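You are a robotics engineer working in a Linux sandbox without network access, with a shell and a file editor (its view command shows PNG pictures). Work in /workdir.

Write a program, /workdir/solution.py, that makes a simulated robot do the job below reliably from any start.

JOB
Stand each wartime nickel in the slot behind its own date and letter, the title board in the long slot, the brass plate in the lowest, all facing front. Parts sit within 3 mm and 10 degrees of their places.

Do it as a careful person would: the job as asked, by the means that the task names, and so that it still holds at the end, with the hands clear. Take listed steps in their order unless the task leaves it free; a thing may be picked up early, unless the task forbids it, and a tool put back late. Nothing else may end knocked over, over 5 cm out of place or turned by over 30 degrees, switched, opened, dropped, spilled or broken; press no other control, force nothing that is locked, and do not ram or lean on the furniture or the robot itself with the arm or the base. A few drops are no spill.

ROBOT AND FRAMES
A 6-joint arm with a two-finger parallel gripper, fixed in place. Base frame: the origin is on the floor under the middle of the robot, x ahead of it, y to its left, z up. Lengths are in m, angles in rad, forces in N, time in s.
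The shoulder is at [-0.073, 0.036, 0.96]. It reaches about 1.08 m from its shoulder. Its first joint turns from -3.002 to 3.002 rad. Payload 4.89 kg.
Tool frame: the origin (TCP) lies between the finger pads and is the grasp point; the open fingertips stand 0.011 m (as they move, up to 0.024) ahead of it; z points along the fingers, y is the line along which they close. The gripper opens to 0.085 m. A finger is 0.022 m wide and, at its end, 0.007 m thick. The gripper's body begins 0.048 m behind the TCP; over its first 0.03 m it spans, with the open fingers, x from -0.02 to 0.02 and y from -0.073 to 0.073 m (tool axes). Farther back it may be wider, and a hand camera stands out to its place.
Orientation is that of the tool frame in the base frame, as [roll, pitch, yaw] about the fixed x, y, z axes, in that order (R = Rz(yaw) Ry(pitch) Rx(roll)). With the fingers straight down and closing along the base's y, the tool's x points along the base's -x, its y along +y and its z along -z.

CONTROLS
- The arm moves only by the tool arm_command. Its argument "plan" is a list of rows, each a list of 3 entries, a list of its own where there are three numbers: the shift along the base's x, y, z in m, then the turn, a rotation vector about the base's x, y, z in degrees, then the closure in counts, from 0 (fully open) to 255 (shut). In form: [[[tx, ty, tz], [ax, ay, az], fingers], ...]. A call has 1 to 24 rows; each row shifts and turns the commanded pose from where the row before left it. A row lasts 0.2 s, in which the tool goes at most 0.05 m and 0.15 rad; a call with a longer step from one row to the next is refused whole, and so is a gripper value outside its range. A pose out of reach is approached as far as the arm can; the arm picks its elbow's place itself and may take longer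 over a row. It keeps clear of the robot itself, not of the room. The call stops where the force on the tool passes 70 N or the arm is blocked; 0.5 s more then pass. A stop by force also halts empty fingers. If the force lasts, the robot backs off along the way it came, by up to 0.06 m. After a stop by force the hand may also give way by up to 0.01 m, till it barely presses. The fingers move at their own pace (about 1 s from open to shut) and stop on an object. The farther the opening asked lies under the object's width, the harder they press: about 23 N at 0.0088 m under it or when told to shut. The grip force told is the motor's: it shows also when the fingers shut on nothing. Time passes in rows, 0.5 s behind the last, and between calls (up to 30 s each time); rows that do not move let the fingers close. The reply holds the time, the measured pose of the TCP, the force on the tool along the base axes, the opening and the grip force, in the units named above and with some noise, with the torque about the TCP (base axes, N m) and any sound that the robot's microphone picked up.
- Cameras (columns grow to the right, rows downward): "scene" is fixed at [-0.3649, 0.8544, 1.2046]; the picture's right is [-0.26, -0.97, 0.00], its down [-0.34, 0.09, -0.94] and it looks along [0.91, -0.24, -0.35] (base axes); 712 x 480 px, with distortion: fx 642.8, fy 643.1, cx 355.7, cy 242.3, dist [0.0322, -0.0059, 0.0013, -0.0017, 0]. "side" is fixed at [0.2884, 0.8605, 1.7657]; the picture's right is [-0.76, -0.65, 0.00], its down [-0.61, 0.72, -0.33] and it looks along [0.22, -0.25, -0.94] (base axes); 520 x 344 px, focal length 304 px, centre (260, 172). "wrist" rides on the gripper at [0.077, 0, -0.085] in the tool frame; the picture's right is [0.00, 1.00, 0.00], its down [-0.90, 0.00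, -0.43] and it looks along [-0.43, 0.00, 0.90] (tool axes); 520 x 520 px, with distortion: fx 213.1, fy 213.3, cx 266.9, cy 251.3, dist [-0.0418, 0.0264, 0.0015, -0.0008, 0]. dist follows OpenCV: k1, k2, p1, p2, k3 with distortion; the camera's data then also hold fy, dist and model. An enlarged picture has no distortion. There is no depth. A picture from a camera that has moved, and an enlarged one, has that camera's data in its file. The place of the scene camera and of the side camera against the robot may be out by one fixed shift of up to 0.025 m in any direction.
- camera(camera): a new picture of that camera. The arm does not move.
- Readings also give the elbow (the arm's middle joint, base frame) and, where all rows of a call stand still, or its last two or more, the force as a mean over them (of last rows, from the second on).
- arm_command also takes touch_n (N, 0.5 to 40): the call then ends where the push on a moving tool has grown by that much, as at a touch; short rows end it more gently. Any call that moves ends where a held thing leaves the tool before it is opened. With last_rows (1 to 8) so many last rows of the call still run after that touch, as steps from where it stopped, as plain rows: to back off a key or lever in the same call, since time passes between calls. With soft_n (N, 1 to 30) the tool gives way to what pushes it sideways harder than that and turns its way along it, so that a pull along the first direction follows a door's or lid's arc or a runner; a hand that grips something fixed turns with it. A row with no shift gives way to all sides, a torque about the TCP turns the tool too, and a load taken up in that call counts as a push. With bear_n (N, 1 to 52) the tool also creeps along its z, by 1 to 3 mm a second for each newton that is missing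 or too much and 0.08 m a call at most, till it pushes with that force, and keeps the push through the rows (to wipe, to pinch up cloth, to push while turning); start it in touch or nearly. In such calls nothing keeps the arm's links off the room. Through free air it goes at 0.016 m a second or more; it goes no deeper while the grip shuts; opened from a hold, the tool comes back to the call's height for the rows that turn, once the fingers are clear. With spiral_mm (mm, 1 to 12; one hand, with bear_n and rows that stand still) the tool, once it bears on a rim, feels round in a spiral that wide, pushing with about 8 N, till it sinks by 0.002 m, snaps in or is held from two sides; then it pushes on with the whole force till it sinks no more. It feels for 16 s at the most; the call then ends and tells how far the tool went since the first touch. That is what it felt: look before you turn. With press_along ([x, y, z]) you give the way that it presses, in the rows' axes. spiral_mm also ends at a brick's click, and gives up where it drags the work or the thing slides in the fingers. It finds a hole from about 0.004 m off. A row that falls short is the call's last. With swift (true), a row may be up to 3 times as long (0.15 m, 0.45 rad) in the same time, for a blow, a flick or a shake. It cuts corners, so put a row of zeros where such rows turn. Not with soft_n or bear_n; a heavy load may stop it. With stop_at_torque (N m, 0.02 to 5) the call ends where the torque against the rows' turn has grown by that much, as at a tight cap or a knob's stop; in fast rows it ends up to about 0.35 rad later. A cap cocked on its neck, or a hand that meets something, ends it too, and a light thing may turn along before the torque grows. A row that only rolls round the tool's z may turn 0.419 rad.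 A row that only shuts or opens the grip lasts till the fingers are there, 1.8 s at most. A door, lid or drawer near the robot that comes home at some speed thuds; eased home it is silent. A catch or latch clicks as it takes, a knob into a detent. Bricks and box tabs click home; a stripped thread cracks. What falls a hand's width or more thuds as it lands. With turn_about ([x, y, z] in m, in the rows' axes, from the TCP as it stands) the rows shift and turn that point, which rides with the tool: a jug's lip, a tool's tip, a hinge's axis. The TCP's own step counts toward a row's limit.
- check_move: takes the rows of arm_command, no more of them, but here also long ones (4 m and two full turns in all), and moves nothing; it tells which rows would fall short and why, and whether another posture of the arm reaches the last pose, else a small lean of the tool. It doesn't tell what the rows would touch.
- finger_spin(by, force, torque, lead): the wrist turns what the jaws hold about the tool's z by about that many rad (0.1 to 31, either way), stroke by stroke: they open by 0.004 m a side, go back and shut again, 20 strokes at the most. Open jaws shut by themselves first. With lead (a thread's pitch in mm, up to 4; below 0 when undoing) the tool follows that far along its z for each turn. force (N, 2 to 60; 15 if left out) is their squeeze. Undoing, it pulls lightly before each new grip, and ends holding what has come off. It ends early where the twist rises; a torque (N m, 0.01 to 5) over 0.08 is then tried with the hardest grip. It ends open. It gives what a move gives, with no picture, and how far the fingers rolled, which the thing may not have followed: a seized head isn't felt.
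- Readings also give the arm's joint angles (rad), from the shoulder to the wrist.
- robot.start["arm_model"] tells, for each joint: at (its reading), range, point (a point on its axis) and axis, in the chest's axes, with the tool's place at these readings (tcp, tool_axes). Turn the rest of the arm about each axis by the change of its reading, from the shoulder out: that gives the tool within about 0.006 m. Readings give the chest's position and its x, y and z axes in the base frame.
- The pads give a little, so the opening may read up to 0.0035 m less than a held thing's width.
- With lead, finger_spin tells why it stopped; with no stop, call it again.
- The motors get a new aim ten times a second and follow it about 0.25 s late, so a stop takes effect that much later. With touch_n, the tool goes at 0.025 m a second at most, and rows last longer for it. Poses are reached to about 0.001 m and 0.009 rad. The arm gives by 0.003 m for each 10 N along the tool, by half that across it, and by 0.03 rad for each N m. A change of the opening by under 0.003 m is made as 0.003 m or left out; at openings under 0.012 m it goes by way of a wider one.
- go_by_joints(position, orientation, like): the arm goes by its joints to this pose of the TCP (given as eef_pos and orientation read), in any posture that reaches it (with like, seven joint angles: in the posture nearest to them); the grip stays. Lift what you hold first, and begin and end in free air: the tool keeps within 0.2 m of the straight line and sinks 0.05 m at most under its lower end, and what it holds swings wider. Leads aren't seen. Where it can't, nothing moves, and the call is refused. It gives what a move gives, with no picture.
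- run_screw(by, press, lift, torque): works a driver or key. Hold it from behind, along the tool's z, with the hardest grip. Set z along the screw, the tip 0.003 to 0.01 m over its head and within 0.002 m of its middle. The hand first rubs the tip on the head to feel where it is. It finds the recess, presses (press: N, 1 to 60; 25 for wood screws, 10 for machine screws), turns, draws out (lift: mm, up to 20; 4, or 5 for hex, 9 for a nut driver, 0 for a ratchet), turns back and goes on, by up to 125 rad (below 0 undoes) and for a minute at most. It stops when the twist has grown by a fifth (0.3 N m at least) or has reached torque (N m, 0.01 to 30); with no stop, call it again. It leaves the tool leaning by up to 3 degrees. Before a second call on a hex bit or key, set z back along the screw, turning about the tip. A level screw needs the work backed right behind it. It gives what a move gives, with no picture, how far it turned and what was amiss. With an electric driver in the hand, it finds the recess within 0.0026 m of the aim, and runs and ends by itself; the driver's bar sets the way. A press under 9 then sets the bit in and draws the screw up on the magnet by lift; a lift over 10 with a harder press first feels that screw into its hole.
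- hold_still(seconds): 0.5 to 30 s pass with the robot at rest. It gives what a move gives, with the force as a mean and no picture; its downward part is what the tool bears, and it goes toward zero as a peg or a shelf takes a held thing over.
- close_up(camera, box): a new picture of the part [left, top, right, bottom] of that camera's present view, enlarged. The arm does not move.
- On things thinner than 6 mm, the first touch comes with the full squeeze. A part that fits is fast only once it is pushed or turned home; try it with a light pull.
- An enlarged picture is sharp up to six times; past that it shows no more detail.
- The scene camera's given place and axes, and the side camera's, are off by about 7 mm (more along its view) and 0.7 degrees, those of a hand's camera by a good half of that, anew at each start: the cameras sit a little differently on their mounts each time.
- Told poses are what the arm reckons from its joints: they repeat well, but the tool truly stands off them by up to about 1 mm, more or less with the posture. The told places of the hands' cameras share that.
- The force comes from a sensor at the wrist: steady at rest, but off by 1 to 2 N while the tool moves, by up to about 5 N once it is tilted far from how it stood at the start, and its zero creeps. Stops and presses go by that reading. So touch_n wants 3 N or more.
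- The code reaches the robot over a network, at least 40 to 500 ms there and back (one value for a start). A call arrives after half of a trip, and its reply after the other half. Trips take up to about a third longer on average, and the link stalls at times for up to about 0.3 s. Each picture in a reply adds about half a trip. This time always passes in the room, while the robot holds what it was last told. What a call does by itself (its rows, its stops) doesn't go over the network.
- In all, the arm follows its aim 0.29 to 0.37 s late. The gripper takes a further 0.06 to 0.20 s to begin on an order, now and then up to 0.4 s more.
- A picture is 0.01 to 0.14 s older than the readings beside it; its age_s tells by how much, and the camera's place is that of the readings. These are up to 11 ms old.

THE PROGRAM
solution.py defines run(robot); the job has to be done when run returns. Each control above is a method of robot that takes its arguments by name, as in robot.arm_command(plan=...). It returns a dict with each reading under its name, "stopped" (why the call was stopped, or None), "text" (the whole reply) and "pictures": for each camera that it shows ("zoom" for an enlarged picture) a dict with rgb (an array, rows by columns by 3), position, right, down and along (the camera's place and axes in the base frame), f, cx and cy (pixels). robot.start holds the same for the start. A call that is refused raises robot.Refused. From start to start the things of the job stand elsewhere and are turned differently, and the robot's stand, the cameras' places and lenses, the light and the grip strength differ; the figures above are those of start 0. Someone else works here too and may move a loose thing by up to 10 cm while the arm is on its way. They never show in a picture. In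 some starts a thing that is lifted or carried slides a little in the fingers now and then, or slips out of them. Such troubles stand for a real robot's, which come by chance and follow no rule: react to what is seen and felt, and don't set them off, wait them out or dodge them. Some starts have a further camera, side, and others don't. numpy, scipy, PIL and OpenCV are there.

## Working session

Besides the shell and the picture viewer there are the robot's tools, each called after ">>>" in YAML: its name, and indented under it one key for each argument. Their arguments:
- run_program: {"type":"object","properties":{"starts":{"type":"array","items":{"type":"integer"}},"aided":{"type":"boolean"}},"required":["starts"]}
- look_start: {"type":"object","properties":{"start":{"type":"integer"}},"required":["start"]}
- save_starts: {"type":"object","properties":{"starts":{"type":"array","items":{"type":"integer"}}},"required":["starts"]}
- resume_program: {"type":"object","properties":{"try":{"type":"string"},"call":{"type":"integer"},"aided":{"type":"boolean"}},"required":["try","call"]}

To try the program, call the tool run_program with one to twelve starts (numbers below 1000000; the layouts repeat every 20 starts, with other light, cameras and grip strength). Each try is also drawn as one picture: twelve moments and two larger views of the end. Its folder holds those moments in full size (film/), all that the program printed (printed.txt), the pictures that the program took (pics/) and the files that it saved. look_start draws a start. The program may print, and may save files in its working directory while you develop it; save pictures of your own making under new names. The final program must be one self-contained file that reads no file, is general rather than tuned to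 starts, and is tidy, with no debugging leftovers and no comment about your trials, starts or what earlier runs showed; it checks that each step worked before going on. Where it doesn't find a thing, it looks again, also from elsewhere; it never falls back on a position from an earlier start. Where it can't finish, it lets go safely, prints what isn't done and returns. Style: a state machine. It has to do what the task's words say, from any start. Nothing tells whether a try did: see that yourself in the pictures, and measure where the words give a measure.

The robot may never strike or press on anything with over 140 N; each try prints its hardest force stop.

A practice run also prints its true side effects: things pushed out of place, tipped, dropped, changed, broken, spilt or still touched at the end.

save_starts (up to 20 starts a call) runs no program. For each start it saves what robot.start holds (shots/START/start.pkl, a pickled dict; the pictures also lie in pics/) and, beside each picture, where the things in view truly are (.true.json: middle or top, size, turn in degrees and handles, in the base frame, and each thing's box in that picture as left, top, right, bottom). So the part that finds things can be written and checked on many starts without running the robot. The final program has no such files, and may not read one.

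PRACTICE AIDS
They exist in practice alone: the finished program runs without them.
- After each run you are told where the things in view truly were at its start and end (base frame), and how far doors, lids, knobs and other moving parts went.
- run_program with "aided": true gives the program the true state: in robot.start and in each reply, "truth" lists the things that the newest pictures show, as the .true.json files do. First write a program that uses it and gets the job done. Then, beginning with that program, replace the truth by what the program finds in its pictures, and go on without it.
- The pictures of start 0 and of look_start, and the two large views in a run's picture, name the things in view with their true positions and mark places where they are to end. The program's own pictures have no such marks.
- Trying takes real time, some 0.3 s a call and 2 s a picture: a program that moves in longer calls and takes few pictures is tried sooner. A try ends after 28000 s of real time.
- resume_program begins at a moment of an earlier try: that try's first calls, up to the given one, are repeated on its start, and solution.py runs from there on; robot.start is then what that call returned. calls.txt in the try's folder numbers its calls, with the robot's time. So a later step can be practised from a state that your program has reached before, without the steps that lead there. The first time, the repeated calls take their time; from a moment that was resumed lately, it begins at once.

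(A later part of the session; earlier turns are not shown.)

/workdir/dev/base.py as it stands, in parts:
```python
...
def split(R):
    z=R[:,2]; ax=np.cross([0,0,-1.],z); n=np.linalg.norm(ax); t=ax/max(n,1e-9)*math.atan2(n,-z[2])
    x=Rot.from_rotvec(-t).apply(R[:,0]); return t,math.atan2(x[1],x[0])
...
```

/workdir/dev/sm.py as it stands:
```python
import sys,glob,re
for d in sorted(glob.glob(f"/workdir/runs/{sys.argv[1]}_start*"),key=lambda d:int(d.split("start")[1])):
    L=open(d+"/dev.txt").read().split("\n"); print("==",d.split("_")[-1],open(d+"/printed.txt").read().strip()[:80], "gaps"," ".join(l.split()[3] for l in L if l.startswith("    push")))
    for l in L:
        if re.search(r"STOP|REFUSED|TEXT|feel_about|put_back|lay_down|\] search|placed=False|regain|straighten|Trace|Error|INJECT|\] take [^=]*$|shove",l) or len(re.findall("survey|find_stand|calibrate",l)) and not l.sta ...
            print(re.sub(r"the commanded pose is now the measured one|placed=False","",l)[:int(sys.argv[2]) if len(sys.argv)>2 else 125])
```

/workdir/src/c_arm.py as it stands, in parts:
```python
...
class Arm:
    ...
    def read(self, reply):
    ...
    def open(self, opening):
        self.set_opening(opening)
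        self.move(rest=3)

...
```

>>> run_program:
  starts: [410,411,412,413,414,415,416,417,418,419,423,426]
  aided: true

```text
start 410: the program ran to its end; ended at 1429 s after 580 calls; force stops 0; side effects: none; picture: runs/029_start410/film.png
truly, at the start (base frame, m): stepped coin stand middle [0.546, 0.618, 0.796], turned 117.0 degrees; wartime nickel holder middle [0.646, 0.391, 0.793], turned -47.0 degrees; wartime nickel holder middle [0.224, 0.748, 0.793], turned -40.0 degrees; wartime nickel holder middle [0.651, 0.287, 0.793], turned -47.0 degrees; wartime nickel holder middle [0.206, 0.85, 0.793], turned -40.0 degrees; wartime nickel holder middle [0.328, 0.747, 0.793], turned -40.0 degrees; wartime nickel holder middle [0.7, 0.332, 0.793], turned -47.0 degrees; wartime nickel holder middle [0.163, 0.8, 0.793], turned -40.0 degrees; wartime nickel holder middle [0.597, 0.346, 0.793], turned -47.0 degrees; wartime nickel holder middle [0.706, 0.228, 0.793], turned -47.0 degrees; wartime nickel holder middle [0.285, 0.696, 0.793], turned -40.0 degrees; wartime nickel holder middle [0.267, 0.798, 0.793], turned -40.0 degrees; title board middle [0.752, 0.379, 0.81], turned -47.0 degrees; brass plate middle [0.312, 0.852, 0.782], turned -40.0 degrees
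truly, at the end (base frame, m): stepped coin stand middle [0.545, 0.618, 0.796], turned 117.0 degrees; wartime nickel holder middle [0.629, 0.554, 0.808], turned 117.0 degrees; wartime nickel holder middle [0.601, 0.61, 0.808], turned 117.0 degrees; wartime nickel holder middle [0.572, 0.666, 0.808], turned 117.0 degrees; wartime nickel holder middle [0.543, 0.723, 0.808], turned 117.0 degrees; wartime nickel holder middle [0.586, 0.532, 0.827], turned 117.0 degrees; wartime nickel holder middle [0.557, 0.588, 0.827], turned 117.0 degrees; wartime nickel holder middle [0.529, 0.645, 0.827], turned 117.0 degrees; wartime nickel holder middle [0.5, 0.701, 0.827], turned 117.0 degrees; wartime nickel holder middle [0.529, 0.539, 0.847], turned 117.0 degrees; wartime nickel holder middle [0.5, 0.594, 0.847], turned 117.0 degrees; wartime nickel holder middle [0.472, 0.651, 0.847], turned 117.0 degrees; title board middle [0.468, 0.578, 0.855], turned 117.0 degrees; brass plate middle [0.623, 0.657, 0.782], turned 117.0 degrees; nickel middle [0.627, 0.858, 0.763], turned 35.0 degrees; nickel middle [0.609, 0.874, 0.763], turned 40.0 degrees
All parts stand in their slots.

start 411: the program ran to its end; ended at 981 s after 400 calls; force stops 0; side effects: none; picture: runs/029_start411/film.png
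truly, at the start (base frame, m): stepped coin stand middle [0.529, 0.64, 0.796], turned 61.0 degrees; wartime nickel holder middle [0.662, 0.493, 0.793], turned -47.0 degrees; wartime nickel holder middle [0.247, 0.791, 0.793], turned -43.0 degrees; wartime nickel holder middle [0.669, 0.39, 0.793], turned -47.0 degrees; wartime nickel holder middle [0.232, 0.893, 0.793], turned -43.0 degrees; wartime nickel holder middle [0.35, 0.785, 0.793], turned -43.0 degrees; wartime nickel holder middle [0.717, 0.435, 0.793], turned -47.0 degrees; wartime nickel holder middle [0.188, 0.845, 0.793], turned -43.0 degrees; wartime nickel holder middle [0.614, 0.448, 0.793], turned -47.0 degrees; wartime nickel holder middle [0.724, 0.331, 0.793], turned -47.0 degrees; wartime nickel holder middle [0.306, 0.737, 0.793], turned -43.0 degrees; wartime nickel holder middle [0.291, 0.839, 0.793], turned -43.0 degrees; title board middle [0.768, 0.483, 0.81], turned -47.0 degrees; brass plate middle [0.338, 0.891, 0.782], turned -43.0 degrees; second nickel board middle [0.719, 0.436, 0.774], turned -47.0 degrees
truly, at the end (base frame, m): stepped coin stand middle [0.529, 0.64, 0.796], turned 61.0 degrees; wartime nickel holder middle [0.524, 0.536, 0.808], turned 61.0 degrees; wartime nickel holder middle [0.554, 0.591, 0.808], turned 61.0 degrees; wartime nickel holder middle [0.584, 0.646, 0.808], turned 61.0 degrees; wartime nickel holder middle [0.615, 0.701, 0.808], turned 61.0 degrees; wartime nickel holder middle [0.481, 0.559, 0.827], turned 61.0 degrees; wartime nickel holder middle [0.511, 0.614, 0.827], turned 61.0 degrees; wartime nickel holder middle [0.542, 0.669, 0.827], turned 61.0 degrees; wartime nickel holder middle [0.572, 0.724, 0.827], turned 61.0 degrees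; wartime nickel holder middle [0.454, 0.61, 0.847], turned 61.0 degrees; wartime nickel holder middle [0.485, 0.665, 0.847], turned 61.0 degrees; wartime nickel holder middle [0.515, 0.72, 0.847], turned 61.0 degrees; title board middle [0.453, 0.682, 0.855], turned 61.0 degrees; brass plate middle [0.606, 0.598, 0.783], turned 61.0 degrees; second nickel board middle [0.719, 0.436, 0.774], turned -47.0 degrees; nickel middle [0.876, 0.656, 0.763], turned -35.0 degrees
All parts stand in their slots.

start 412: the program ran to its end; ended at 777 s after 371 calls; force stops 0; side effects: none; picture: runs/029_start412/film.png
truly, at the start (base frame, m): stepped coin stand middle [0.485, 0.644, 0.795], turned -51.0 degrees; wartime nickel holder middle [0.655, 0.451, 0.793], turned -37.0 degrees; wartime nickel holder middle [0.248, 0.801, 0.793], turned -42.0 degrees; wartime nickel holder middle [0.678, 0.35, 0.793], turned -37.0 degrees; wartime nickel holder middle [0.232, 0.904, 0.793], turned -42.0 degrees; wartime nickel holder middle [0.352, 0.797, 0.793], turned -42.0 degrees; wartime nickel holder middle [0.718, 0.403, 0.793], turned -37.0 degrees; wartime nickel holder middle [0.188, 0.854, 0.793], turned -42.0 degrees; wartime nickel holder middle [0.615, 0.398, 0.793], turned -37.0 degrees; wartime nickel holder middle [0.742, 0.302, 0.793], turned -37.0 degrees; wartime nickel holder middle [0.308, 0.748, 0.793], turned -42.0 degrees; wartime nickel holder middle [0.292, 0.85, 0.793], turned -42.0 degrees; title board middle [0.761, 0.458, 0.81], turned -37.0 degrees; brass plate middle [0.339, 0.902, 0.782], turned -42.0 degrees
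truly, at the end (base frame, m): stepped coin stand middle [0.485, 0.644, 0.795], turned -51.0 degrees; wartime nickel holder middle [0.389, 0.688, 0.806], turned -51.0 degrees; wartime nickel holder middle [0.429, 0.639, 0.806], turned -51.0 degrees; wartime nickel holder middle [0.468, 0.59, 0.806], turned -51.0 degrees; wartime nickel holder middle [0.508, 0.541, 0.806], turned -51.0 degrees; wartime nickel holder middle [0.427, 0.718, 0.826], turned -51.0 degrees; wartime nickel holder middle [0.466, 0.669, 0.826], turned -51.0 degrees; wartime nickel holder middle [0.506, 0.62, 0.826], turned -51.0 degrees; wartime nickel holder middle [0.546, 0.571, 0.826], turned -51.0 degrees; wartime nickel holder middle [0.484, 0.724, 0.846], turned -51.0 degrees; wartime nickel holder middle [0.524, 0.675, 0.846], turned -51.0 degrees; wartime nickel holder middle [0.563, 0.626, 0.846], turned -51.0 degrees; title board middle [0.552, 0.697, 0.854], turned -51.0 degrees; brass plate middle [0.416, 0.588, 0.78], turned -51.0 degrees; first nickel board middle [0.29, 0.847, 0.768], turned -42.0 degrees; second nickel board middle [0.716, 0.4, 0.774], turned -37.0 degrees
All parts stand in their slots.

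start 413: the program ran to its end; ended at 2260 s after 1033 calls; force stops 0; side effects: none; picture: runs/029_start413/film.png
truly, at the start (base frame, m): stepped coin stand middle [0.484, 0.515, 0.796], turned -150.0 degrees; wartime nickel holder middle [0.662, 0.329, 0.793], turned -50.0 degrees; wartime nickel holder middle [0.228, 0.657, 0.793], turned -42.0 degrees; wartime nickel holder middle [0.663, 0.225, 0.793], turned -50.0 degrees; wartime nickel holder middle [0.212, 0.759, 0.793], turned -42.0 degrees; wartime nickel holder middle [0.332, 0.653, 0.793], turned -42.0 degrees; wartime nickel holder middle [0.714, 0.268, 0.793], turned -50.0 degrees; wartime nickel holder middle [0.168, 0.71, 0.793], turned -42.0 degrees; wartime nickel holder middle [0.612, 0.286, 0.793], turned -50.0 degrees; wartime nickel holder middle [0.715, 0.164, 0.793], turned -50.0 degrees; wartime nickel holder middle [0.288, 0.603, 0.793], turned -42.0 degrees; wartime nickel holder middle [0.272, 0.706, 0.793], turned -42.0 degrees; title board middle [0.767, 0.313, 0.81], turned -50.0 degrees; brass plate middle [0.319, 0.758, 0.782], turned -42.0 degrees; second nickel board middle [0.715, 0.269, 0.774], turned -50.0 degrees
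truly, at the end (base frame, m): stepped coin stand middle [0.484, 0.515, 0.796], turned -150.0 degrees; wartime nickel holder middle [0.544, 0.601, 0.808], turned -151.0 degrees; wartime nickel holder middle [0.489, 0.57, 0.808], turned -151.0 degrees; wartime nickel holder middle [0.434, 0.539, 0.808], turned -151.0 degrees; wartime nickel holder middle [0.169, 0.08, 0.049], turned -137.0 degrees; wartime nickel holder middle [0.567, 0.559, 0.827], turned -151.0 degrees; wartime nickel holder middle [0.513, 0.528, 0.827], turned -151.0 degrees; wartime nickel holder middle [0.458, 0.497, 0.827], turned -150.0 degrees; wartime nickel holder middle [0.403, 0.466, 0.827], turned -150.0 degrees; wartime nickel holder middle [0.564, 0.502, 0.847], turned -150.0 degrees; wartime nickel holder middle [0.509, 0.47, 0.847], turned -150.0 degrees; wartime nickel holder middle [0.454, 0.439, 0.847], turned -150.0 degrees; title board middle [0.527, 0.439, 0.855], turned -150.0 degrees; brass plate middle [0.44, 0.591, 0.783], turned -151.0 degrees; nickel middle [0.569, 0.839, 0.763], turned 25.0 degrees; nickel middle [0.589, 0.822, 0.763], turned 33.0 degrees
truly, parts that move: coin case lid turns from 0 (shut) to 105 (open) degrees: -0 at the start, -0 to -0 on the way, -0 at the end; scale pan slides from 0 (shut) to 3 (open) mm: 0 at the start, 0 to 0 on the way, 0 at the end; scale power button slides from 0 (shut) to 2 (open) mm: -0 at the start, -0 to -0 on the way, -0 at the end; scale tare button slides from 0 (shut) to 2 (open) mm: -0 at the start, -0 to -0 on the way, -0 at the end
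Not done: 1943 D

start 414: the program ran to its end; ended at 935 s after 364 calls; force stops 0; side effects: none; picture: runs/029_start414/film.png
truly, at the start (base frame, m): stepped coin stand middle [0.554, 0.525, 0.795], turned -126.0 degrees; wartime nickel holder middle [0.698, 0.35, 0.793], turned -45.0 degrees; wartime nickel holder middle [0.293, 0.701, 0.793], turned -46.0 degrees; wartime nickel holder middle [0.708, 0.247, 0.793], turned -45.0 degrees; wartime nickel holder middle [0.284, 0.805, 0.793], turned -46.0 degrees; wartime nickel holder middle [0.396, 0.691, 0.793], turned -46.0 degrees; wartime nickel holder middle [0.754, 0.294, 0.793], turned -45.0 degrees; wartime nickel holder middle [0.237, 0.759, 0.793], turned -46.0 degrees; wartime nickel holder middle [0.651, 0.303, 0.793], turned -45.0 degrees; wartime nickel holder middle [0.765, 0.191, 0.793], turned -45.0 degrees; wartime nickel holder middle [0.349, 0.644, 0.793], turned -46.0 degrees; wartime nickel holder middle [0.34, 0.748, 0.793], turned -46.0 degrees; title board middle [0.804, 0.344, 0.81], turned -45.0 degrees; brass plate middle [0.39, 0.797, 0.782], turned -46.0 degrees; second nickel board middle [0.756, 0.295, 0.774], turned -45.0 degrees
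truly, at the end (base frame, m): stepped coin stand middle [0.554, 0.525, 0.795], turned -126.0 degrees; wartime nickel holder middle [0.571, 0.628, 0.807], turned -126.0 degrees; wartime nickel holder middle [0.534, 0.577, 0.807], turned -126.0 degrees; wartime nickel holder middle [0.497, 0.526, 0.806], turned -126.0 degrees; wartime nickel holder middle [0.46, 0.475, 0.806], turned -126.0 degrees; wartime nickel holder middle [0.61, 0.6, 0.827], turned -126.0 degrees; wartime nickel holder middle [0.573, 0.549, 0.827], turned -126.0 degrees; wartime nickel holder middle [0.536, 0.498, 0.826], turned -126.0 degrees; wartime nickel holder middle [0.5, 0.447, 0.826], turned -126.0 degrees; wartime nickel holder middle [0.63, 0.547, 0.847], turned -126.0 degrees; wartime nickel holder middle [0.594, 0.496, 0.846], turned -126.0 degrees; wartime nickel holder middle [0.557, 0.445, 0.846], turned -126.0 degrees; title board middle [0.623, 0.475, 0.855], turned -126.0 degrees; brass plate middle [0.482, 0.576, 0.78], turned -126.0 degrees; first nickel board middle [0.341, 0.749, 0.768], turned -46.0 degrees; nickel middle [0.623, 0.854, 0.763], turned 30.0 degrees
All parts stand in their slots.

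start 415: the program ran to its end; ended at 776 s after 392 calls; force stops 0; side effects: none; picture: runs/029_start415/film.png
truly, at the start (base frame, m): stepped coin stand middle [0.55, 0.483, 0.795], turned -46.0 degrees; wartime nickel holder middle [0.734, 0.335, 0.793], turned -43.0 degrees; wartime nickel holder middle [0.302, 0.668, 0.793], turned -58.0 degrees; wartime nickel holder middle [0.747, 0.233, 0.793], turned -43.0 degrees; wartime nickel holder middle [0.314, 0.771, 0.793], turned -58.0 degrees; wartime nickel holder middle [0.4, 0.636, 0.793], turned -58.0 degrees; wartime nickel holder middle [0.792, 0.281, 0.793], turned -43.0 degrees; wartime nickel holder middle [0.259, 0.736, 0.793], turned -58.0 degrees; wartime nickel holder middle [0.689, 0.287, 0.793], turned -43.0 degrees; wartime nickel holder middle [0.805, 0.178, 0.793], turned -43.0 degrees; wartime nickel holder middle [0.344, 0.601, 0.793], turned -58.0 degrees; wartime nickel holder middle [0.357, 0.704, 0.793], turned -58.0 degrees; title board middle [0.84, 0.332, 0.81], turned -43.0 degrees; brass plate middle [0.416, 0.741, 0.782], turned -58.0 degrees; second nickel board middle [0.794, 0.282, 0.774], turned -43.0 degrees
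truly, at the end (base frame, m): stepped coin stand middle [0.55, 0.483, 0.795], turned -46.0 degrees; wartime nickel holder middle [0.451, 0.519, 0.806], turned -45.0 degrees; wartime nickel holder middle [0.495, 0.473, 0.806], turned -46.0 degrees; wartime nickel holder middle [0.539, 0.428, 0.806], turned -46.0 degrees; wartime nickel holder middle [0.583, 0.383, 0.806], turned -45.0 degrees; wartime nickel holder middle [0.485, 0.552, 0.826], turned -45.0 degrees; wartime nickel holder middle [0.53, 0.507, 0.826], turned -46.0 degrees; wartime nickel holder middle [0.573, 0.462, 0.826], turned -46.0 degrees; wartime nickel holder middle [0.618, 0.417, 0.826], turned -45.0 degrees; wartime nickel holder middle [0.542, 0.563, 0.846], turned -45.0 degrees; wartime nickel holder middle [0.585, 0.518, 0.846], turned -46.0 degrees; wartime nickel holder middle [0.63, 0.473, 0.846], turned -45.0 degrees; title board middle [0.611, 0.543, 0.854], turned -46.0 degrees; brass plate middle [0.487, 0.422, 0.78], turned -46.0 degrees; first nickel board middle [0.36, 0.705, 0.768], turned -58.0 degrees; second nickel board middle [0.795, 0.283, 0.774], turned -43.0 degrees
truly, parts that move: coin case lid turns from 0 (shut) to 105 (open) degrees: -0 at the start, -0 to -0 on the way, -0 at the end
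All parts stand in their slots.

start 416: the program ran to its end; ended at 1085 s after 480 calls; force stops 0; side effects: none; picture: runs/029_start416/film.png
truly, at the start (base frame, m): stepped coin stand middle [0.521, 0.516, 0.795], turned -43.0 degrees; wartime nickel holder middle [0.698, 0.373, 0.793], turned -47.0 degrees; wartime nickel holder middle [0.247, 0.71, 0.793], turned -52.0 degrees; wartime nickel holder middle [0.704, 0.27, 0.793], turned -47.0 degrees; wartime nickel holder middle [0.25, 0.814, 0.793], turned -52.0 degrees; wartime nickel holder middle [0.348, 0.688, 0.793], turned -52.0 degrees; wartime nickel holder middle [0.752, 0.315, 0.793], turned -47.0 degrees; wartime nickel holder middle [0.198, 0.773, 0.793], turned -52.0 degrees; wartime nickel holder middle [0.649, 0.329, 0.793], turned -47.0 degrees; wartime nickel holder middle [0.758, 0.211, 0.793], turned -47.0 degrees; wartime nickel holder middle [0.296, 0.647, 0.793], turned -52.0 degrees; wartime nickel holder middle [0.299, 0.751, 0.793], turned -52.0 degrees; title board middle [0.804, 0.362, 0.81], turned -47.0 degrees; brass plate middle [0.354, 0.794, 0.782], turned -52.0 degrees; first nickel board middle [0.3, 0.752, 0.768], turned -52.0 degrees
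truly, at the end (base frame, m): stepped coin stand middle [0.521, 0.516, 0.795], turned -43.0 degrees; wartime nickel holder middle [0.42, 0.546, 0.806], turned -43.0 degrees; wartime nickel holder middle [0.466, 0.503, 0.806], turned -43.0 degrees; wartime nickel holder middle [0.512, 0.461, 0.806], turned -43.0 degrees; wartime nickel holder middle [0.559, 0.418, 0.806], turned -42.0 degrees; wartime nickel holder middle [0.452, 0.581, 0.826], turned -43.0 degrees; wartime nickel holder middle [0.498, 0.539, 0.826], turned -43.0 degrees; wartime nickel holder middle [0.545, 0.496, 0.826], turned -43.0 degrees; wartime nickel holder middle [0.592, 0.453, 0.826], turned -42.0 degrees; wartime nickel holder middle [0.508, 0.595, 0.846], turned -43.0 degrees; wartime nickel holder middle [0.555, 0.553, 0.846], turned -42.0 degrees; wartime nickel holder middle [0.6, 0.51, 0.846], turned -43.0 degrees; title board middle [0.578, 0.579, 0.854], turned -43.0 degrees; brass plate middle [0.461, 0.451, 0.78], turned -43.0 degrees; second nickel board middle [0.752, 0.314, 0.774], turned -47.0 degrees; first nickel board middle [0.299, 0.751, 0.768], turned -52.0 degrees
truly, parts that move: scale tare button slides from 0 (shut) to 2 (open) mm: -0 at the start, -0 to -0 on the way, -0 at the end
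All parts stand in their slots.

start 417: the program ran to its end; ended at 778 s after 371 calls; force stops 0; side effects: none; picture: runs/029_start417/film.png
truly, at the start (base frame, m): stepped coin stand middle [0.45, 0.669, 0.795], turned -46.0 degrees; wartime nickel holder middle [0.64, 0.505, 0.793], turned -42.0 degrees; wartime nickel holder middle [0.171, 0.839, 0.793], turned -46.0 degrees; wartime nickel holder middle [0.656, 0.402, 0.793], turned -42.0 degrees; wartime nickel holder middle [0.162, 0.942, 0.793], turned -46.0 degrees; wartime nickel holder middle [0.274, 0.828, 0.793], turned -46.0 degrees; wartime nickel holder middle [0.7, 0.451, 0.793], turned -42.0 degrees; wartime nickel holder middle [0.115, 0.896, 0.793], turned -46.0 degrees; wartime nickel holder middle [0.596, 0.455, 0.793], turned -42.0 degrees; wartime nickel holder middle [0.716, 0.349, 0.793], turned -42.0 degrees; wartime nickel holder middle [0.226, 0.782, 0.793], turned -46.0 degrees; wartime nickel holder middle [0.218, 0.885, 0.793], turned -46.0 degrees; title board middle [0.746, 0.504, 0.81], turned -42.0 degrees; brass plate middle [0.268, 0.934, 0.782], turned -46.0 degrees
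truly, at the end (base frame, m): stepped coin stand middle [0.45, 0.669, 0.795], turned -46.0 degrees; wartime nickel holder middle [0.352, 0.705, 0.806], turned -46.0 degrees; wartime nickel holder middle [0.395, 0.659, 0.806], turned -46.0 degrees; wartime nickel holder middle [0.438, 0.614, 0.806], turned -46.0 degrees; wartime nickel holder middle [0.481, 0.568, 0.806], turned -46.0 degrees; wartime nickel holder middle [0.386, 0.738, 0.826], turned -46.0 degrees; wartime nickel holder middle [0.43, 0.692, 0.826], turned -46.0 degrees; wartime nickel holder middle [0.473, 0.647, 0.826], turned -46.0 degrees; wartime nickel holder middle [0.517, 0.601, 0.826], turned -46.0 degrees; wartime nickel holder middle [0.442, 0.749, 0.846], turned -46.0 degrees; wartime nickel holder middle [0.486, 0.703, 0.846], turned -46.0 degrees; wartime nickel holder middle [0.53, 0.657, 0.846], turned -46.0 degrees; title board middle [0.512, 0.728, 0.854], turned -46.0 degrees; brass plate middle [0.386, 0.607, 0.78], turned -46.0 degrees; first nickel board middle [0.22, 0.887, 0.768], turned -46.0 degrees; second nickel board middle [0.701, 0.453, 0.774], turned -42.0 degrees
All parts stand in their slots.

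start 418: the program ran to its end; ended at 737 s after 361 calls; force stops 0; side effects: none; picture: runs/029_start418/film.png
truly, at the start (base frame, m): stepped coin stand middle [0.578, 0.55, 0.795], turned -44.0 degrees; wartime nickel holder middle [0.744, 0.409, 0.793], turned -49.0 degrees; wartime nickel holder middle [0.338, 0.719, 0.793], turned -52.0 degrees; wartime nickel holder middle [0.747, 0.305, 0.793], turned -49.0 degrees; wartime nickel holder middle [0.341, 0.822, 0.793], turned -52.0 degrees; wartime nickel holder middle [0.439, 0.696, 0.793], turned -52.0 degrees; wartime nickel holder middle [0.797, 0.349, 0.793], turned -49.0 degrees; wartime nickel holder middle [0.289, 0.781, 0.793], turned -52.0 degrees; wartime nickel holder middle [0.694, 0.366, 0.793], turned -49.0 degrees; wartime nickel holder middle [0.8, 0.245, 0.793], turned -49.0 degrees; wartime nickel holder middle [0.387, 0.656, 0.793], turned -52.0 degrees; wartime nickel holder middle [0.39, 0.759, 0.793], turned -52.0 degrees; title board middle [0.849, 0.395, 0.81], turned -49.0 degrees; brass plate middle [0.445, 0.803, 0.782], turned -52.0 degrees
truly, at the end (base frame, m): stepped coin stand middle [0.578, 0.55, 0.795], turned -44.0 degrees; wartime nickel holder middle [0.478, 0.583, 0.806], turned -44.0 degrees; wartime nickel holder middle [0.523, 0.539, 0.806], turned -44.0 degrees; wartime nickel holder middle [0.568, 0.494, 0.806], turned -44.0 degrees; wartime nickel holder middle [0.613, 0.45, 0.806], turned -44.0 degrees; wartime nickel holder middle [0.511, 0.617, 0.826], turned -44.0 degrees; wartime nickel holder middle [0.557, 0.573, 0.826], turned -44.0 degrees; wartime nickel holder middle [0.601, 0.529, 0.826], turned -44.0 degrees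; wartime nickel holder middle [0.646, 0.485, 0.826], turned -44.0 degrees; wartime nickel holder middle [0.568, 0.629, 0.846], turned -44.0 degrees; wartime nickel holder middle [0.613, 0.585, 0.846], turned -44.0 degrees; wartime nickel holder middle [0.658, 0.541, 0.846], turned -44.0 degrees; title board middle [0.638, 0.611, 0.854], turned -44.0 degrees; brass plate middle [0.516, 0.486, 0.78], turned -44.0 degrees; first nickel board middle [0.39, 0.759, 0.768], turned -52.0 degrees; second nickel board middle [0.797, 0.349, 0.774], turned -49.0 degrees
All parts stand in their slots.

start 419: the program ran to its end; ended at 779 s after 333 calls; force stops 0; side effects: none; picture: runs/029_start419/film.png
truly, at the start (base frame, m): stepped coin stand middle [0.542, 0.585, 0.795], turned -43.0 degrees; wartime nickel holder middle [0.691, 0.43, 0.793], turned -40.0 degrees; wartime nickel holder middle [0.25, 0.77, 0.793], turned -37.0 degrees; wartime nickel holder middle [0.709, 0.328, 0.793], turned -40.0 degrees; wartime nickel holder middle [0.226, 0.871, 0.793], turned -37.0 degrees; wartime nickel holder middle [0.354, 0.775, 0.793], turned -37.0 degrees; wartime nickel holder middle [0.752, 0.378, 0.793], turned -40.0 degrees; wartime nickel holder middle [0.186, 0.818, 0.793], turned -37.0 degrees; wartime nickel holder middle [0.649, 0.38, 0.793], turned -40.0 degrees; wartime nickel holder middle [0.77, 0.276, 0.793], turned -40.0 degrees; wartime nickel holder middle [0.314, 0.722, 0.793], turned -37.0 degrees; wartime nickel holder middle [0.29, 0.823, 0.793], turned -37.0 degrees; title board middle [0.798, 0.431, 0.81], turned -40.0 degrees; brass plate middle [0.332, 0.879, 0.782], turned -37.0 degrees
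truly, at the end (base frame, m): stepped coin stand middle [0.542, 0.585, 0.795], turned -43.0 degrees; wartime nickel holder middle [0.441, 0.616, 0.806], turned -43.0 degrees; wartime nickel holder middle [0.487, 0.573, 0.806], turned -43.0 degrees; wartime nickel holder middle [0.533, 0.53, 0.806], turned -43.0 degrees; wartime nickel holder middle [0.579, 0.487, 0.806], turned -43.0 degrees; wartime nickel holder middle [0.474, 0.651, 0.826], turned -43.0 degrees; wartime nickel holder middle [0.52, 0.608, 0.826], turned -43.0 degrees; wartime nickel holder middle [0.567, 0.565, 0.826], turned -43.0 degrees; wartime nickel holder middle [0.612, 0.522, 0.826], turned -43.0 degrees; wartime nickel holder middle [0.529, 0.665, 0.846], turned -43.0 degrees; wartime nickel holder middle [0.576, 0.622, 0.846], turned -43.0 degrees; wartime nickel holder middle [0.621, 0.579, 0.846], turned -43.0 degrees; title board middle [0.6, 0.648, 0.854], turned -43.0 degrees; brass plate middle [0.481, 0.521, 0.78], turned -43.0 degrees; second nickel board middle [0.751, 0.377, 0.774], turned -40.0 degrees; first nickel board middle [0.289, 0.823, 0.768], turned -37.0 degrees
All parts stand in their slots.

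start 423: the program ran to its end; ended at 1016 s after 422 calls; force stops 0; side effects: none; picture: runs/029_start423/film.png
truly, at the start (base frame, m): stepped coin stand middle [0.678, 0.639, 0.796], turned -147.0 degrees; wartime nickel holder middle [0.759, 0.452, 0.793], turned -47.0 degrees; wartime nickel holder middle [0.307, 0.785, 0.793], turned -48.0 degrees; wartime nickel holder middle [0.765, 0.348, 0.793], turned -47.0 degrees; wartime nickel holder middle [0.302, 0.889, 0.793], turned -48.0 degrees; wartime nickel holder middle [0.41, 0.77, 0.793], turned -48.0 degrees; wartime nickel holder middle [0.813, 0.393, 0.793], turned -47.0 degrees; wartime nickel holder middle [0.253, 0.845, 0.793], turned -48.0 degrees; wartime nickel holder middle [0.71, 0.407, 0.793], turned -47.0 degrees; wartime nickel holder middle [0.819, 0.29, 0.793], turned -47.0 degrees; wartime nickel holder middle [0.361, 0.726, 0.793], turned -48.0 degrees; wartime nickel holder middle [0.356, 0.83, 0.793], turned -48.0 degrees; title board middle [0.864, 0.441, 0.81], turned -47.0 degrees; brass plate middle [0.408, 0.876, 0.782], turned -48.0 degrees
truly, at the end (base frame, m): stepped coin stand middle [0.678, 0.639, 0.796], turned -147.0 degrees; wartime nickel holder middle [0.732, 0.73, 0.808], turned -147.0 degrees; wartime nickel holder middle [0.679, 0.695, 0.807], turned -147.0 degrees; wartime nickel holder middle [0.626, 0.661, 0.807], turned -147.0 degrees; wartime nickel holder middle [0.574, 0.626, 0.806], turned -147.0 degrees; wartime nickel holder middle [0.758, 0.689, 0.828], turned -147.0 degrees; wartime nickel holder middle [0.705, 0.655, 0.827], turned -147.0 degrees; wartime nickel holder middle [0.653, 0.62, 0.827], turned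 -147.0 degrees; wartime nickel holder middle [0.6, 0.586, 0.826], turned -147.0 degrees; wartime nickel holder middle [0.758, 0.632, 0.848], turned -147.0 degrees; wartime nickel holder middle [0.705, 0.597, 0.847], turned -147.0 degrees; wartime nickel holder middle [0.652, 0.563, 0.847], turned -147.0 degrees; title board middle [0.725, 0.567, 0.856], turned -147.0 degrees; brass plate middle [0.63, 0.713, 0.781], turned -147.0 degrees; first nickel board middle [0.354, 0.827, 0.768], turned -48.0 degrees; nickel middle [0.695, 0.928, 0.763], turned 33.0 degrees
truly, parts that move: scale power button slides from 0 (shut) to 2 (open) mm: -0 at the start, -0 to -0 on the way, -0 at the end
All parts stand in their slots.

start 426: the program ran to its end; ended at 1023 s after 409 calls; force stops 0; side effects: none; picture: runs/029_start426/film.png
truly, at the start (base frame, m): stepped coin stand middle [0.635, 0.682, 0.796], turned -155.0 degrees; wartime nickel holder middle [0.752, 0.46, 0.793], turned -56.0 degrees; wartime nickel holder middle [0.274, 0.791, 0.793], turned -47.0 degrees; wartime nickel holder middle [0.741, 0.356, 0.793], turned -56.0 degrees; wartime nickel holder middle [0.268, 0.894, 0.793], turned -47.0 degrees; wartime nickel holder middle [0.377, 0.777, 0.793], turned -47.0 degrees; wartime nickel holder middle [0.796, 0.393, 0.793], turned -56.0 degrees; wartime nickel holder middle [0.22, 0.849, 0.793], turned -47.0 degrees; wartime nickel holder middle [0.697, 0.423, 0.793], turned -56.0 degrees; wartime nickel holder middle [0.786, 0.29, 0.793], turned -56.0 degrees; wartime nickel holder middle [0.329, 0.732, 0.793], turned -47.0 degrees; wartime nickel holder middle [0.323, 0.836, 0.793], turned -47.0 degrees; title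 board middle [0.854, 0.432, 0.81], turned -56.0 degrees; brass plate middle [0.374, 0.883, 0.782], turned -47.0 degrees
truly, at the end (base frame, m): stepped coin stand middle [0.635, 0.682, 0.796], turned -155.0 degrees; wartime nickel holder middle [0.701, 0.764, 0.808], turned -155.0 degrees; wartime nickel holder middle [0.644, 0.737, 0.807], turned -155.0 degrees; wartime nickel holder middle [0.587, 0.71, 0.807], turned -155.0 degrees; wartime nickel holder middle [0.53, 0.684, 0.806], turned -155.0 degrees; wartime nickel holder middle [0.721, 0.721, 0.828], turned -155.0 degrees; wartime nickel holder middle [0.664, 0.694, 0.827], turned -155.0 degrees; wartime nickel holder middle [0.607, 0.667, 0.827], turned -155.0 degrees; wartime nickel holder middle [0.55, 0.64, 0.826], turned -155.0 degrees; wartime nickel holder middle [0.712, 0.664, 0.848], turned -155.0 degrees; wartime nickel holder middle [0.655, 0.637, 0.847], turned -155.0 degrees; wartime nickel holder middle [0.599, 0.61, 0.847], turned -155.0 degrees; title board middle [0.671, 0.604, 0.856], turned -155.0 degrees; brass plate middle [0.598, 0.762, 0.781], turned -155.0 degrees; first nickel board middle [0.321, 0.834, 0.768], turned -47.0 degrees; nickel middle [0.68, 0.945, 0.763], turned 40.0 degrees
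truly, parts that move: scale tare button slides from 0 (shut) to 2 (open) mm: -0 at the start, -0 to -0 on the way, -0 at the end
All parts stand in their slots.
```

```bash
cd /workdir; python3 dev/sm.py 029 135 | cut -c1-170 | grep -v "heard: thud"
```

```text
== start410 All parts stand in their slots. gaps 0.5 0.4 0.6 -0.9 2.2 0.1 7.0 10.6 19.5 10.2 6.7 6.6 15.3 6.3 0.5 3.3 0.3 5.7 12.5 21.6 3.7 8.8 8.4 -3.7
[216-228 t572 c0.1] feel_about 1943 D 
[273-287 t707 c0.2] feel_about 1943 S 
[413-427 t1038 c0.1] feel_about title board 
   STOP 445 sight_slot stopped in row 7: the held thing left the tool;  [326.7 838.8 948.7] [0.4, -0.2, -0.7]
    noted brass plate  seen5 at[298.5 826.  771.2] up1.00 err[-0.4 -1.2 -0.3] yaw-0.6 tilt89/90
[445-455 t1103 c3.9] search brass plate 
[466-472 t1160 c0.1] lay_down brass plate 
    noted brass plate  seen7 at[592.6 341.8 779.9] up1.00 err[ 1.1 -0.9  0.6] yaw-0.9 tilt88/90
[472-480 t1178 c4.4] search brass plate 
[491-498 t1240 c0.1] lay_down brass plate 
    noted brass plate  seen2 at[617.2 366.  782.2] up-0.02 err[-0.5 -0.6  0.2] yaw0.1 tilt1/0
[498-506 t1256 c5.4] search brass plate 
   STOP 515 lift stopped in row 3: the held thing left the tool;  [616.3 366.4 814.5] [-0.5, 0.6, 1.6]
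    noted brass plate  seen3 at[620.9 361.5 782.7] up0.07 err[-0.4 -1.2  0.6] yaw0.3 tilt4/0
[515-523 t1300 c2.8] search brass plate 
[557-564 t1397 c0.1] feel_about brass plate 
== start411 All parts stand in their slots. gaps 5.0 1.2 5.3 -1.1 -0.2 0.6 0.4 6.4 6.5 15.4 6.6 0.3 1.0 0.6 0.3 -0.6
[240-251 t629 c0.1] feel_about 1943 S 
== start412 All parts stand in their slots. gaps -0.3 -0.2 -0.4 -0.4 -0.4 -0.5 -0.2 -0.3 -0.5 -0.3 0.1 -1.1 -0.5
[334-336 t710 c1.0] survey brass plate missing []
== start413 Not done: 1943 D gaps 0.3 0.5 0.0 3.1 -0.5 5.0 3.6 0.8 6.4 6.7 15.3 6.3 10.2 10.3 18.9 10.3 7.2 7.3 25.4 7.4 0.7
   STOP 144 sight_slot stopped in row 11: the held thing left the tool;  [294.9 618.9 956.9] [-0.2, -0.3, 0.1]
    noted 1942 S  seen0 at[227.3 619.5 773.7] up-0.95 err[-0.5 -0.4 -0.2] yaw-0.0 tilt99/99
[144-153 t336 c3.0] search 1942 S 
[164-171 t393 c0.0] lay_down 1942 S 
    noted 1942 S  seen1 at[309.6 626.9 793. ] up0.01 err[ 0.9 -0.4  0. ] yaw-0.2 tilt1/0
[171-181 t421 c2.7] search 1942 S 
   STOP 244 sight_slot stopped in row 14: the held thing left the tool;  [303.  650.1 959.8] [0.1, -0.7, -0.3]
[244-437 t993 c58.2] search 1943 D 
[437-619 t1401 c57.6] search 1943 D 
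[619-792 t1771 c44.4] search 1943 D 
[882-896 t1985 c0.1] feel_about 1944 D 
[937-948 t2089 c0.1] feel_about 1944 S 
[984-998 t2194 c0.1] feel_about title board 
== start414 All parts stand in their slots. gaps 0.3 -0.1 -0.2 -0.1 0.1 -0.1 -0.3 0.0 0.0 -0.2 0.2 0.6 0.1
== start415 All parts stand in their slots. gaps -0.2 -0.5 7.1 -0.6 -0.3 0.1 0.1 -0.0 -0.3 -0.8 -0.3 -0.3 0.2 -0.1
== start416 All parts stand in their slots. gaps 8.2 8.8 9.2 9.2 9.0 0.3 7.0 6.8 10.8 6.7 7.5 1.9 -0.4 -0.6 -0.2 5.9 -0.0 -0.6 -0.6 -0.3 -0.2 -0.3 0.3 -0.7
   STOP 36 insert stopped in row 14: the held thing left the tool;  [552.1 555.1 948.7] [0.3, 0.5, 1.2]
    noted 1945 D  seen4 at[574.2 567.7 834.8] up1.00 err[-0.8 -1.8  1.5] yaw-0.5 tilt88/90
[36-44 t116 c3.3] search 1945 D 
[80-100 t247 c0.2] feel_about 1945 D 
    noted 1945 D  seen1 [ 0.1 -0.  -1.1] [ 0.1 90.  -0. ] err[-0.7  0.8 -0.5] yaw138.4 tilt90/90
    noted 1945 D  seen2 [-0.1 -0.6  0.2] [-0.3 90.2  0.5] err[-1.4  0.2 -0.5] yaw-178.7 tilt90/90
[136-162 t382 c0.2] feel_about 1945 D 
== start417 All parts stand in their slots. gaps -0.5 0.0 -0.4 -0.5 -0.1 -0.1 -0.8 -0.0 -0.4 -0.8 -0.6 0.5 -0.8
== start418 All parts stand in their slots. gaps -0.2 -0.5 -0.3 -0.4 -0.4 -0.2 -0.3 -0.7 -0.4 -0.4 -0.1 0.7 -0.2
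== start419 All parts stand in their slots. gaps 0.3 -0.8 -0.1 -0.4 0.0 -0.2 5.7 -0.3 -0.1 0.2 -0.4 0.5 -0.3
== start423 All parts stand in their slots. gaps 10.5 10.1 19.2 10.3 4.1 4.3 0.3 0.2 0.6 0.6 0.1 0.5 5.3 0.4 7.2 7.5 14.3 -5.9 0.3
[50-61 t155 c0.1] feel_about 1945 D 
[369-380 t922 c0.1] feel_about title board 
[390-392 t946 c0.9] survey brass plate missing []
== start426 All parts stand in their slots. gaps 0.5 -0.3 0.4 0.4 1.1 0.6 0.8 0.6 0.7 0.6 0.5 0.3 0.5
```

```bash
cd /workdir; python3 - <<'E'
import glob,re,numpy as np
n=0
for d in sorted(glob.glob('runs/0[12]*_start*')):
    try: t=open(d+'/dev.txt').read()
    except: continue
    P=[[float(x) for x in m.split()] for m in re.findall(r'\] (?:sight_slot|calibrate).*\[\s*([-\d. ]+)\] -?[\d.]+\n',t)]
    if len(P)<3: continue
    n+=1; P=np.array(P); r=np.ptp(P[:,:2],axis=0).max()
    if r>6: print(d,round(r))
print(n)
E
grep -B3 "STOP 244" runs/029_start413/dev.txt | cut -c1-200;  ls runs/007*; head -c 1500 runs/007*/printed.txt
```

```text
runs/012_start5 8
runs/017_start38 36
runs/017_start54 83
runs/017_start55 52
runs/017_start57 20
runs/018_start64 44
106
[226-228 t525 c0.3] verify 1943 P 
[228-230 t529 c0.1] sight_part 1943 D err[-0.6 -0.3  1.2] yaw0.0 tilt1/0
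[230-242 t551 c0.1] take 1943 D F cost=0.0 z=[ 0.  0. -1.] tilt=0 spare=145 w=0.0065
   STOP 244 sight_slot stopped in row 14: the held thing left the tool; the commanded pose is now the measured one [303.  650.1 959.8] [0.1, -0.7, -0.3]
calls.txt
film
film.png
log.pkl
pics
printed.txt
solution.py
Traceback (most recent call last):
  File "solution.py", line 78, in run
    view(t['centre'],math.radians(t['yaw']-90),off,h,tilt,half,t['name']); a.log[-1]['t']=t
    ~~~~^^^^^^^^^^^^^^^^^^^^^^^^^^^^^^^^^^^^^^^^^^^^^^^^^^^^^^^^^^^^^^^^^
  File "solution.py", line 62, in view
    a.go(eye-R@CAM,R,hold=3); a.zoom(X,half,tag)
    ~~~~^^^^^^^^^^^^^^^^^^^^
  File "solution.py", line 29, in go
    assert m1>0 and abs(r1)<3.03,(m1,r1)
           ^^^^^^^^^^^^^^^^^^^^^
AssertionError: (-0.03164655259262139, -0.5302601366979881)
```

```bash
cd /workdir; python3 - <<'E'
import cv2,glob
fs=sorted(glob.glob('runs/029_start413/film/*')); print(fs[:20])
E
python3 -c "import mujoco" ; python3 -c "import pybullet"
```

```text
['runs/029_start413/film/00_0s.png', 'runs/029_start413/film/01_56s.png', 'runs/029_start413/film/02_107s.png', 'runs/029_start413/film/03_211s.png', 'runs/029_start413/film/04_332s.png', 'runs/029_start413/film/05_529s.png', 'runs/029_start413/film/06_779s.png', 'runs/029_start413/film/07_964s.png', 'runs/029_start413/film/08_1189s.png', 'runs/029_start413/film/09_1550s.png', 'runs/029_start413/film/10_1908s.png', 'runs/029_start413/film/11_2260s.png']Traceback (most recent call last):
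  File "<string>", line 1, in <module>
    import pybullet
ModuleNotFoundError: No module named 'pybullet'
```

View /workdir/runs/029_start413/film.png

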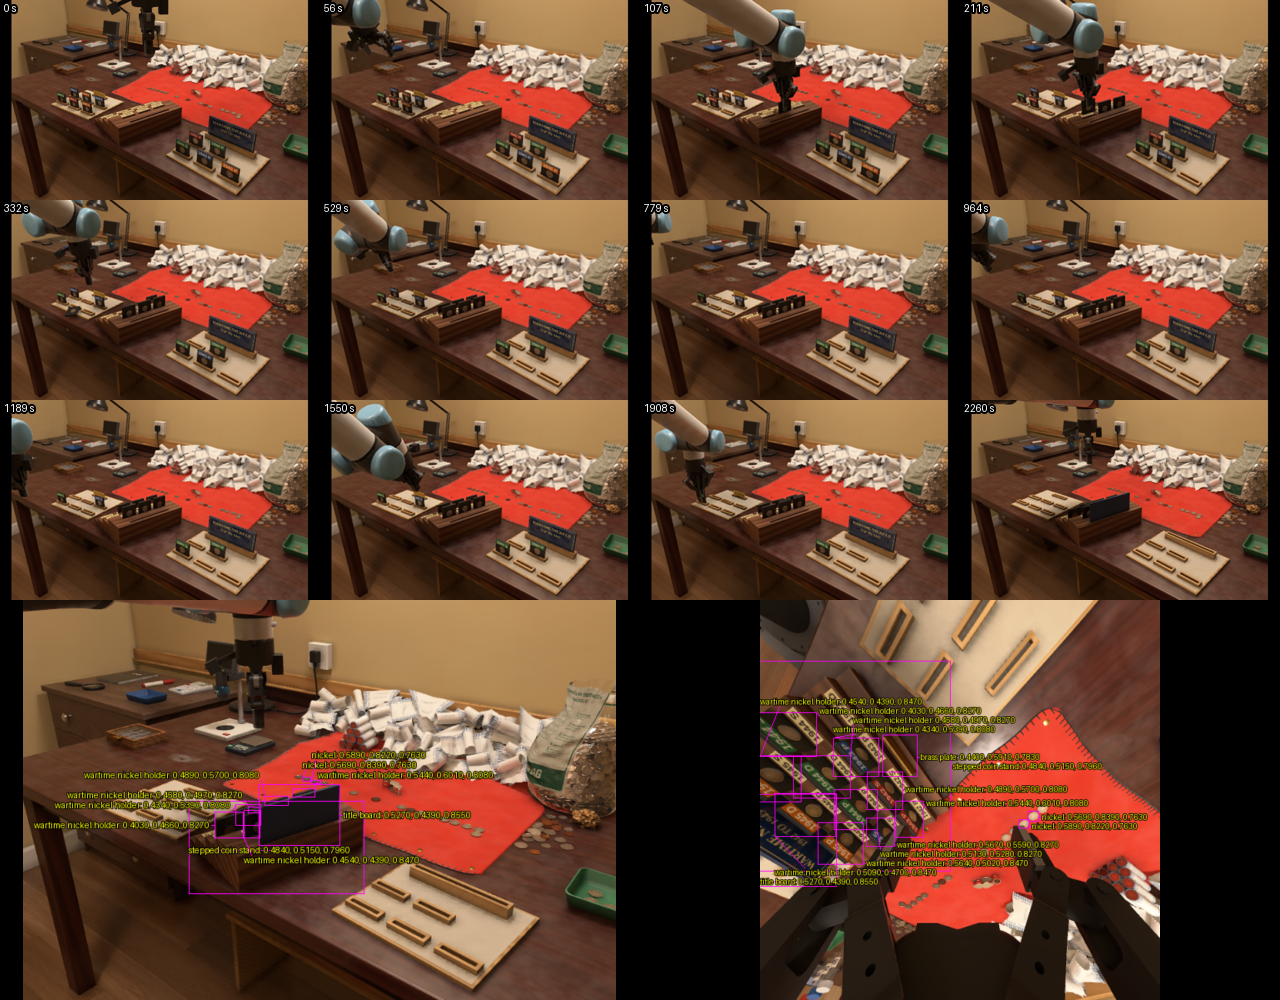

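```bash
cd /workdir; cat > dev/mj.py <<'E'
import mujoco,numpy as np,sys
# own toy model; frame: x along the table's edge, y to the back, edge at y=-0.145
def model(sol):
    g=lambda p,s:f'<geom type="box" pos="{p[0]} {p[1]} {p[2]}" size="{s[0]/2} {s[1]/2} {s[2]/2}"/>'
    G=[g((0,.355,-.02),(2,1,.04)),g((-.29,0,.004),(.24,.2,.008))]
    for f,t in((-.1,.014),(-.072,.03),(-.024,.05),(.024,.07)): G.append(g((0,(f+.1)/2,t/2),(.26,.1-f,t)))
    B=[]
    for k,(x,y) in enumerate([(x,y) for x in(-.37,-.29,-.21) for y in(-.066,0)]):
        for dy in(-.0065,.0065): G.append(g((x,y+dy,.0125),(.064,.004,.009)))
        for dx in(-.0295,.0295): G.append(g((x+dx,y,.0125),(.005,.009,.009)))
        B.append(f'<body pos="{x} {y} .033"><freejoint/><geom type="box" size=".025 .003 .025" mass=".018"/></body>')
    return mujoco.MjModel.from_xml_string(f'<mujoco><option timestep=".001" cone="elliptic"/><default><geom friction=".6" solref="{sol} 1"/></default><worldbody>{"".join(G)}{"".join(B)}</worldbody></mujoco>')
rng=np.random.default_rng(0)
for sol in(.004,.01):
  m=model(sol); d=mujoco.MjData(m)
  for zone in('tray','stand'):
   for h,v in((.145,.2),(.145,.1),(.11,.2),(.085,.2),(.07,.2),(.07,.1),(.07,.05)):
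    D=[];fl=0;N=250
    for _ in range(N):
        mujoco.mj_resetData(m,d); k=rng.integers(6); p0=d.qpos[7*k:7*k+3].copy()
        for j in range(6):
            if j!=k and rng.random()<.5: d.qpos[7*j:7*j+3]=[-.8+.06*j,.6,.025]
        goal=np.array([rng.uniform(-.09,.09),rng.choice([-.046,.002,.05]),0]); s=rng.random()
        if zone=='tray': e=goal-p0*[1,1,0]; p=p0*[1,1,0]+e*s*((-.15-p0[0])/e[0]); z=h
        else: e=goal-p0*[1,1,0]; p=goal-e*s*((goal[0]+.13)/e[0]); z=max(h,(.03 if p[1]<-.03 else .05 if p[1]<.018 else .07)+h-.05) if h<.1 else h+.02
        r=rng.normal(0,[.03,.1,.1]); q=np.r_[1,r/2]; d.qpos[7*k:7*k+7]=[p[0],p[1],z+.025,*q/np.linalg.norm(q)]
        d.qvel[6*k:6*k+6]=[*(e/np.linalg.norm(e)*v),*rng.normal(0,1,3)]
        mujoco.mj_step(m,d,900); f=d.qpos[7*k:7*k+3]
        if f[2]<-.01: fl+=1
        else: D.append(np.linalg.norm((f-p)[:2]))
    print(sol,zone,h,v,f"floor {fl/N:.3f} median {np.median(D)*1000:.0f} p90 {np.percentile(D,90)*1000:.0f}",flush=True)
E
OMP_NUM_THREADS=1 timeout 550 python3 dev/mj.py
```

```text
0.004 tray 0.145 0.2 floor 0.000 median 40 p90 61
0.004 tray 0.145 0.1 floor 0.000 median 32 p90 55
0.004 tray 0.11 0.2 floor 0.000 median 35 p90 54
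0.004 tray 0.085 0.2 floor 0.000 median 34 p90 49
0.004 tray 0.07 0.2 floor 0.000 median 34 p90 50
0.004 tray 0.07 0.1 floor 0.000 median 24 p90 40
0.004 tray 0.07 0.05 floor 0.000 median 23 p90 38
0.004 stand 0.145 0.2 floor 0.008 median 39 p90 59
0.004 stand 0.145 0.1 floor 0.016 median 30 p90 50
0.004 stand 0.11 0.2 floor 0.000 median 32 p90 50
0.004 stand 0.085 0.2 floor 0.004 median 25 p90 43
0.004 stand 0.07 0.2 floor 0.000 median 17 p90 39
0.004 stand 0.07 0.1 floor 0.000 median 9 p90 33
0.004 stand 0.07 0.05 floor 0.000 median 6 p90 34
0.01 tray 0.145 0.2 floor 0.000 median 35 p90 53
0.01 tray 0.145 0.1 floor 0.000 median 24 p90 44
0.01 tray 0.11 0.2 floor 0.004 median 32 p90 49
0.01 tray 0.085 0.2 floor 0.000 median 30 p90 48
0.01 tray 0.07 0.2 floor 0.000 median 26 p90 42
0.01 tray 0.07 0.1 floor 0.000 median 19 p90 35
0.01 tray 0.07 0.05 floor 0.000 median 16 p90 35
0.01 stand 0.145 0.2 floor 0.004 median 35 p90 50
0.01 stand 0.145 0.1 floor 0.000 median 20 p90 37
0.01 stand 0.11 0.2 floor 0.000 median 31 p90 44
0.01 stand 0.085 0.2 floor 0.000 median 21 p90 37
0.01 stand 0.07 0.2 floor 0.000 median 17 p90 34
0.01 stand 0.07 0.1 floor 0.000 median 9 p90 31
0.01 stand 0.07 0.05 floor 0.000 median 5 p90 30
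```

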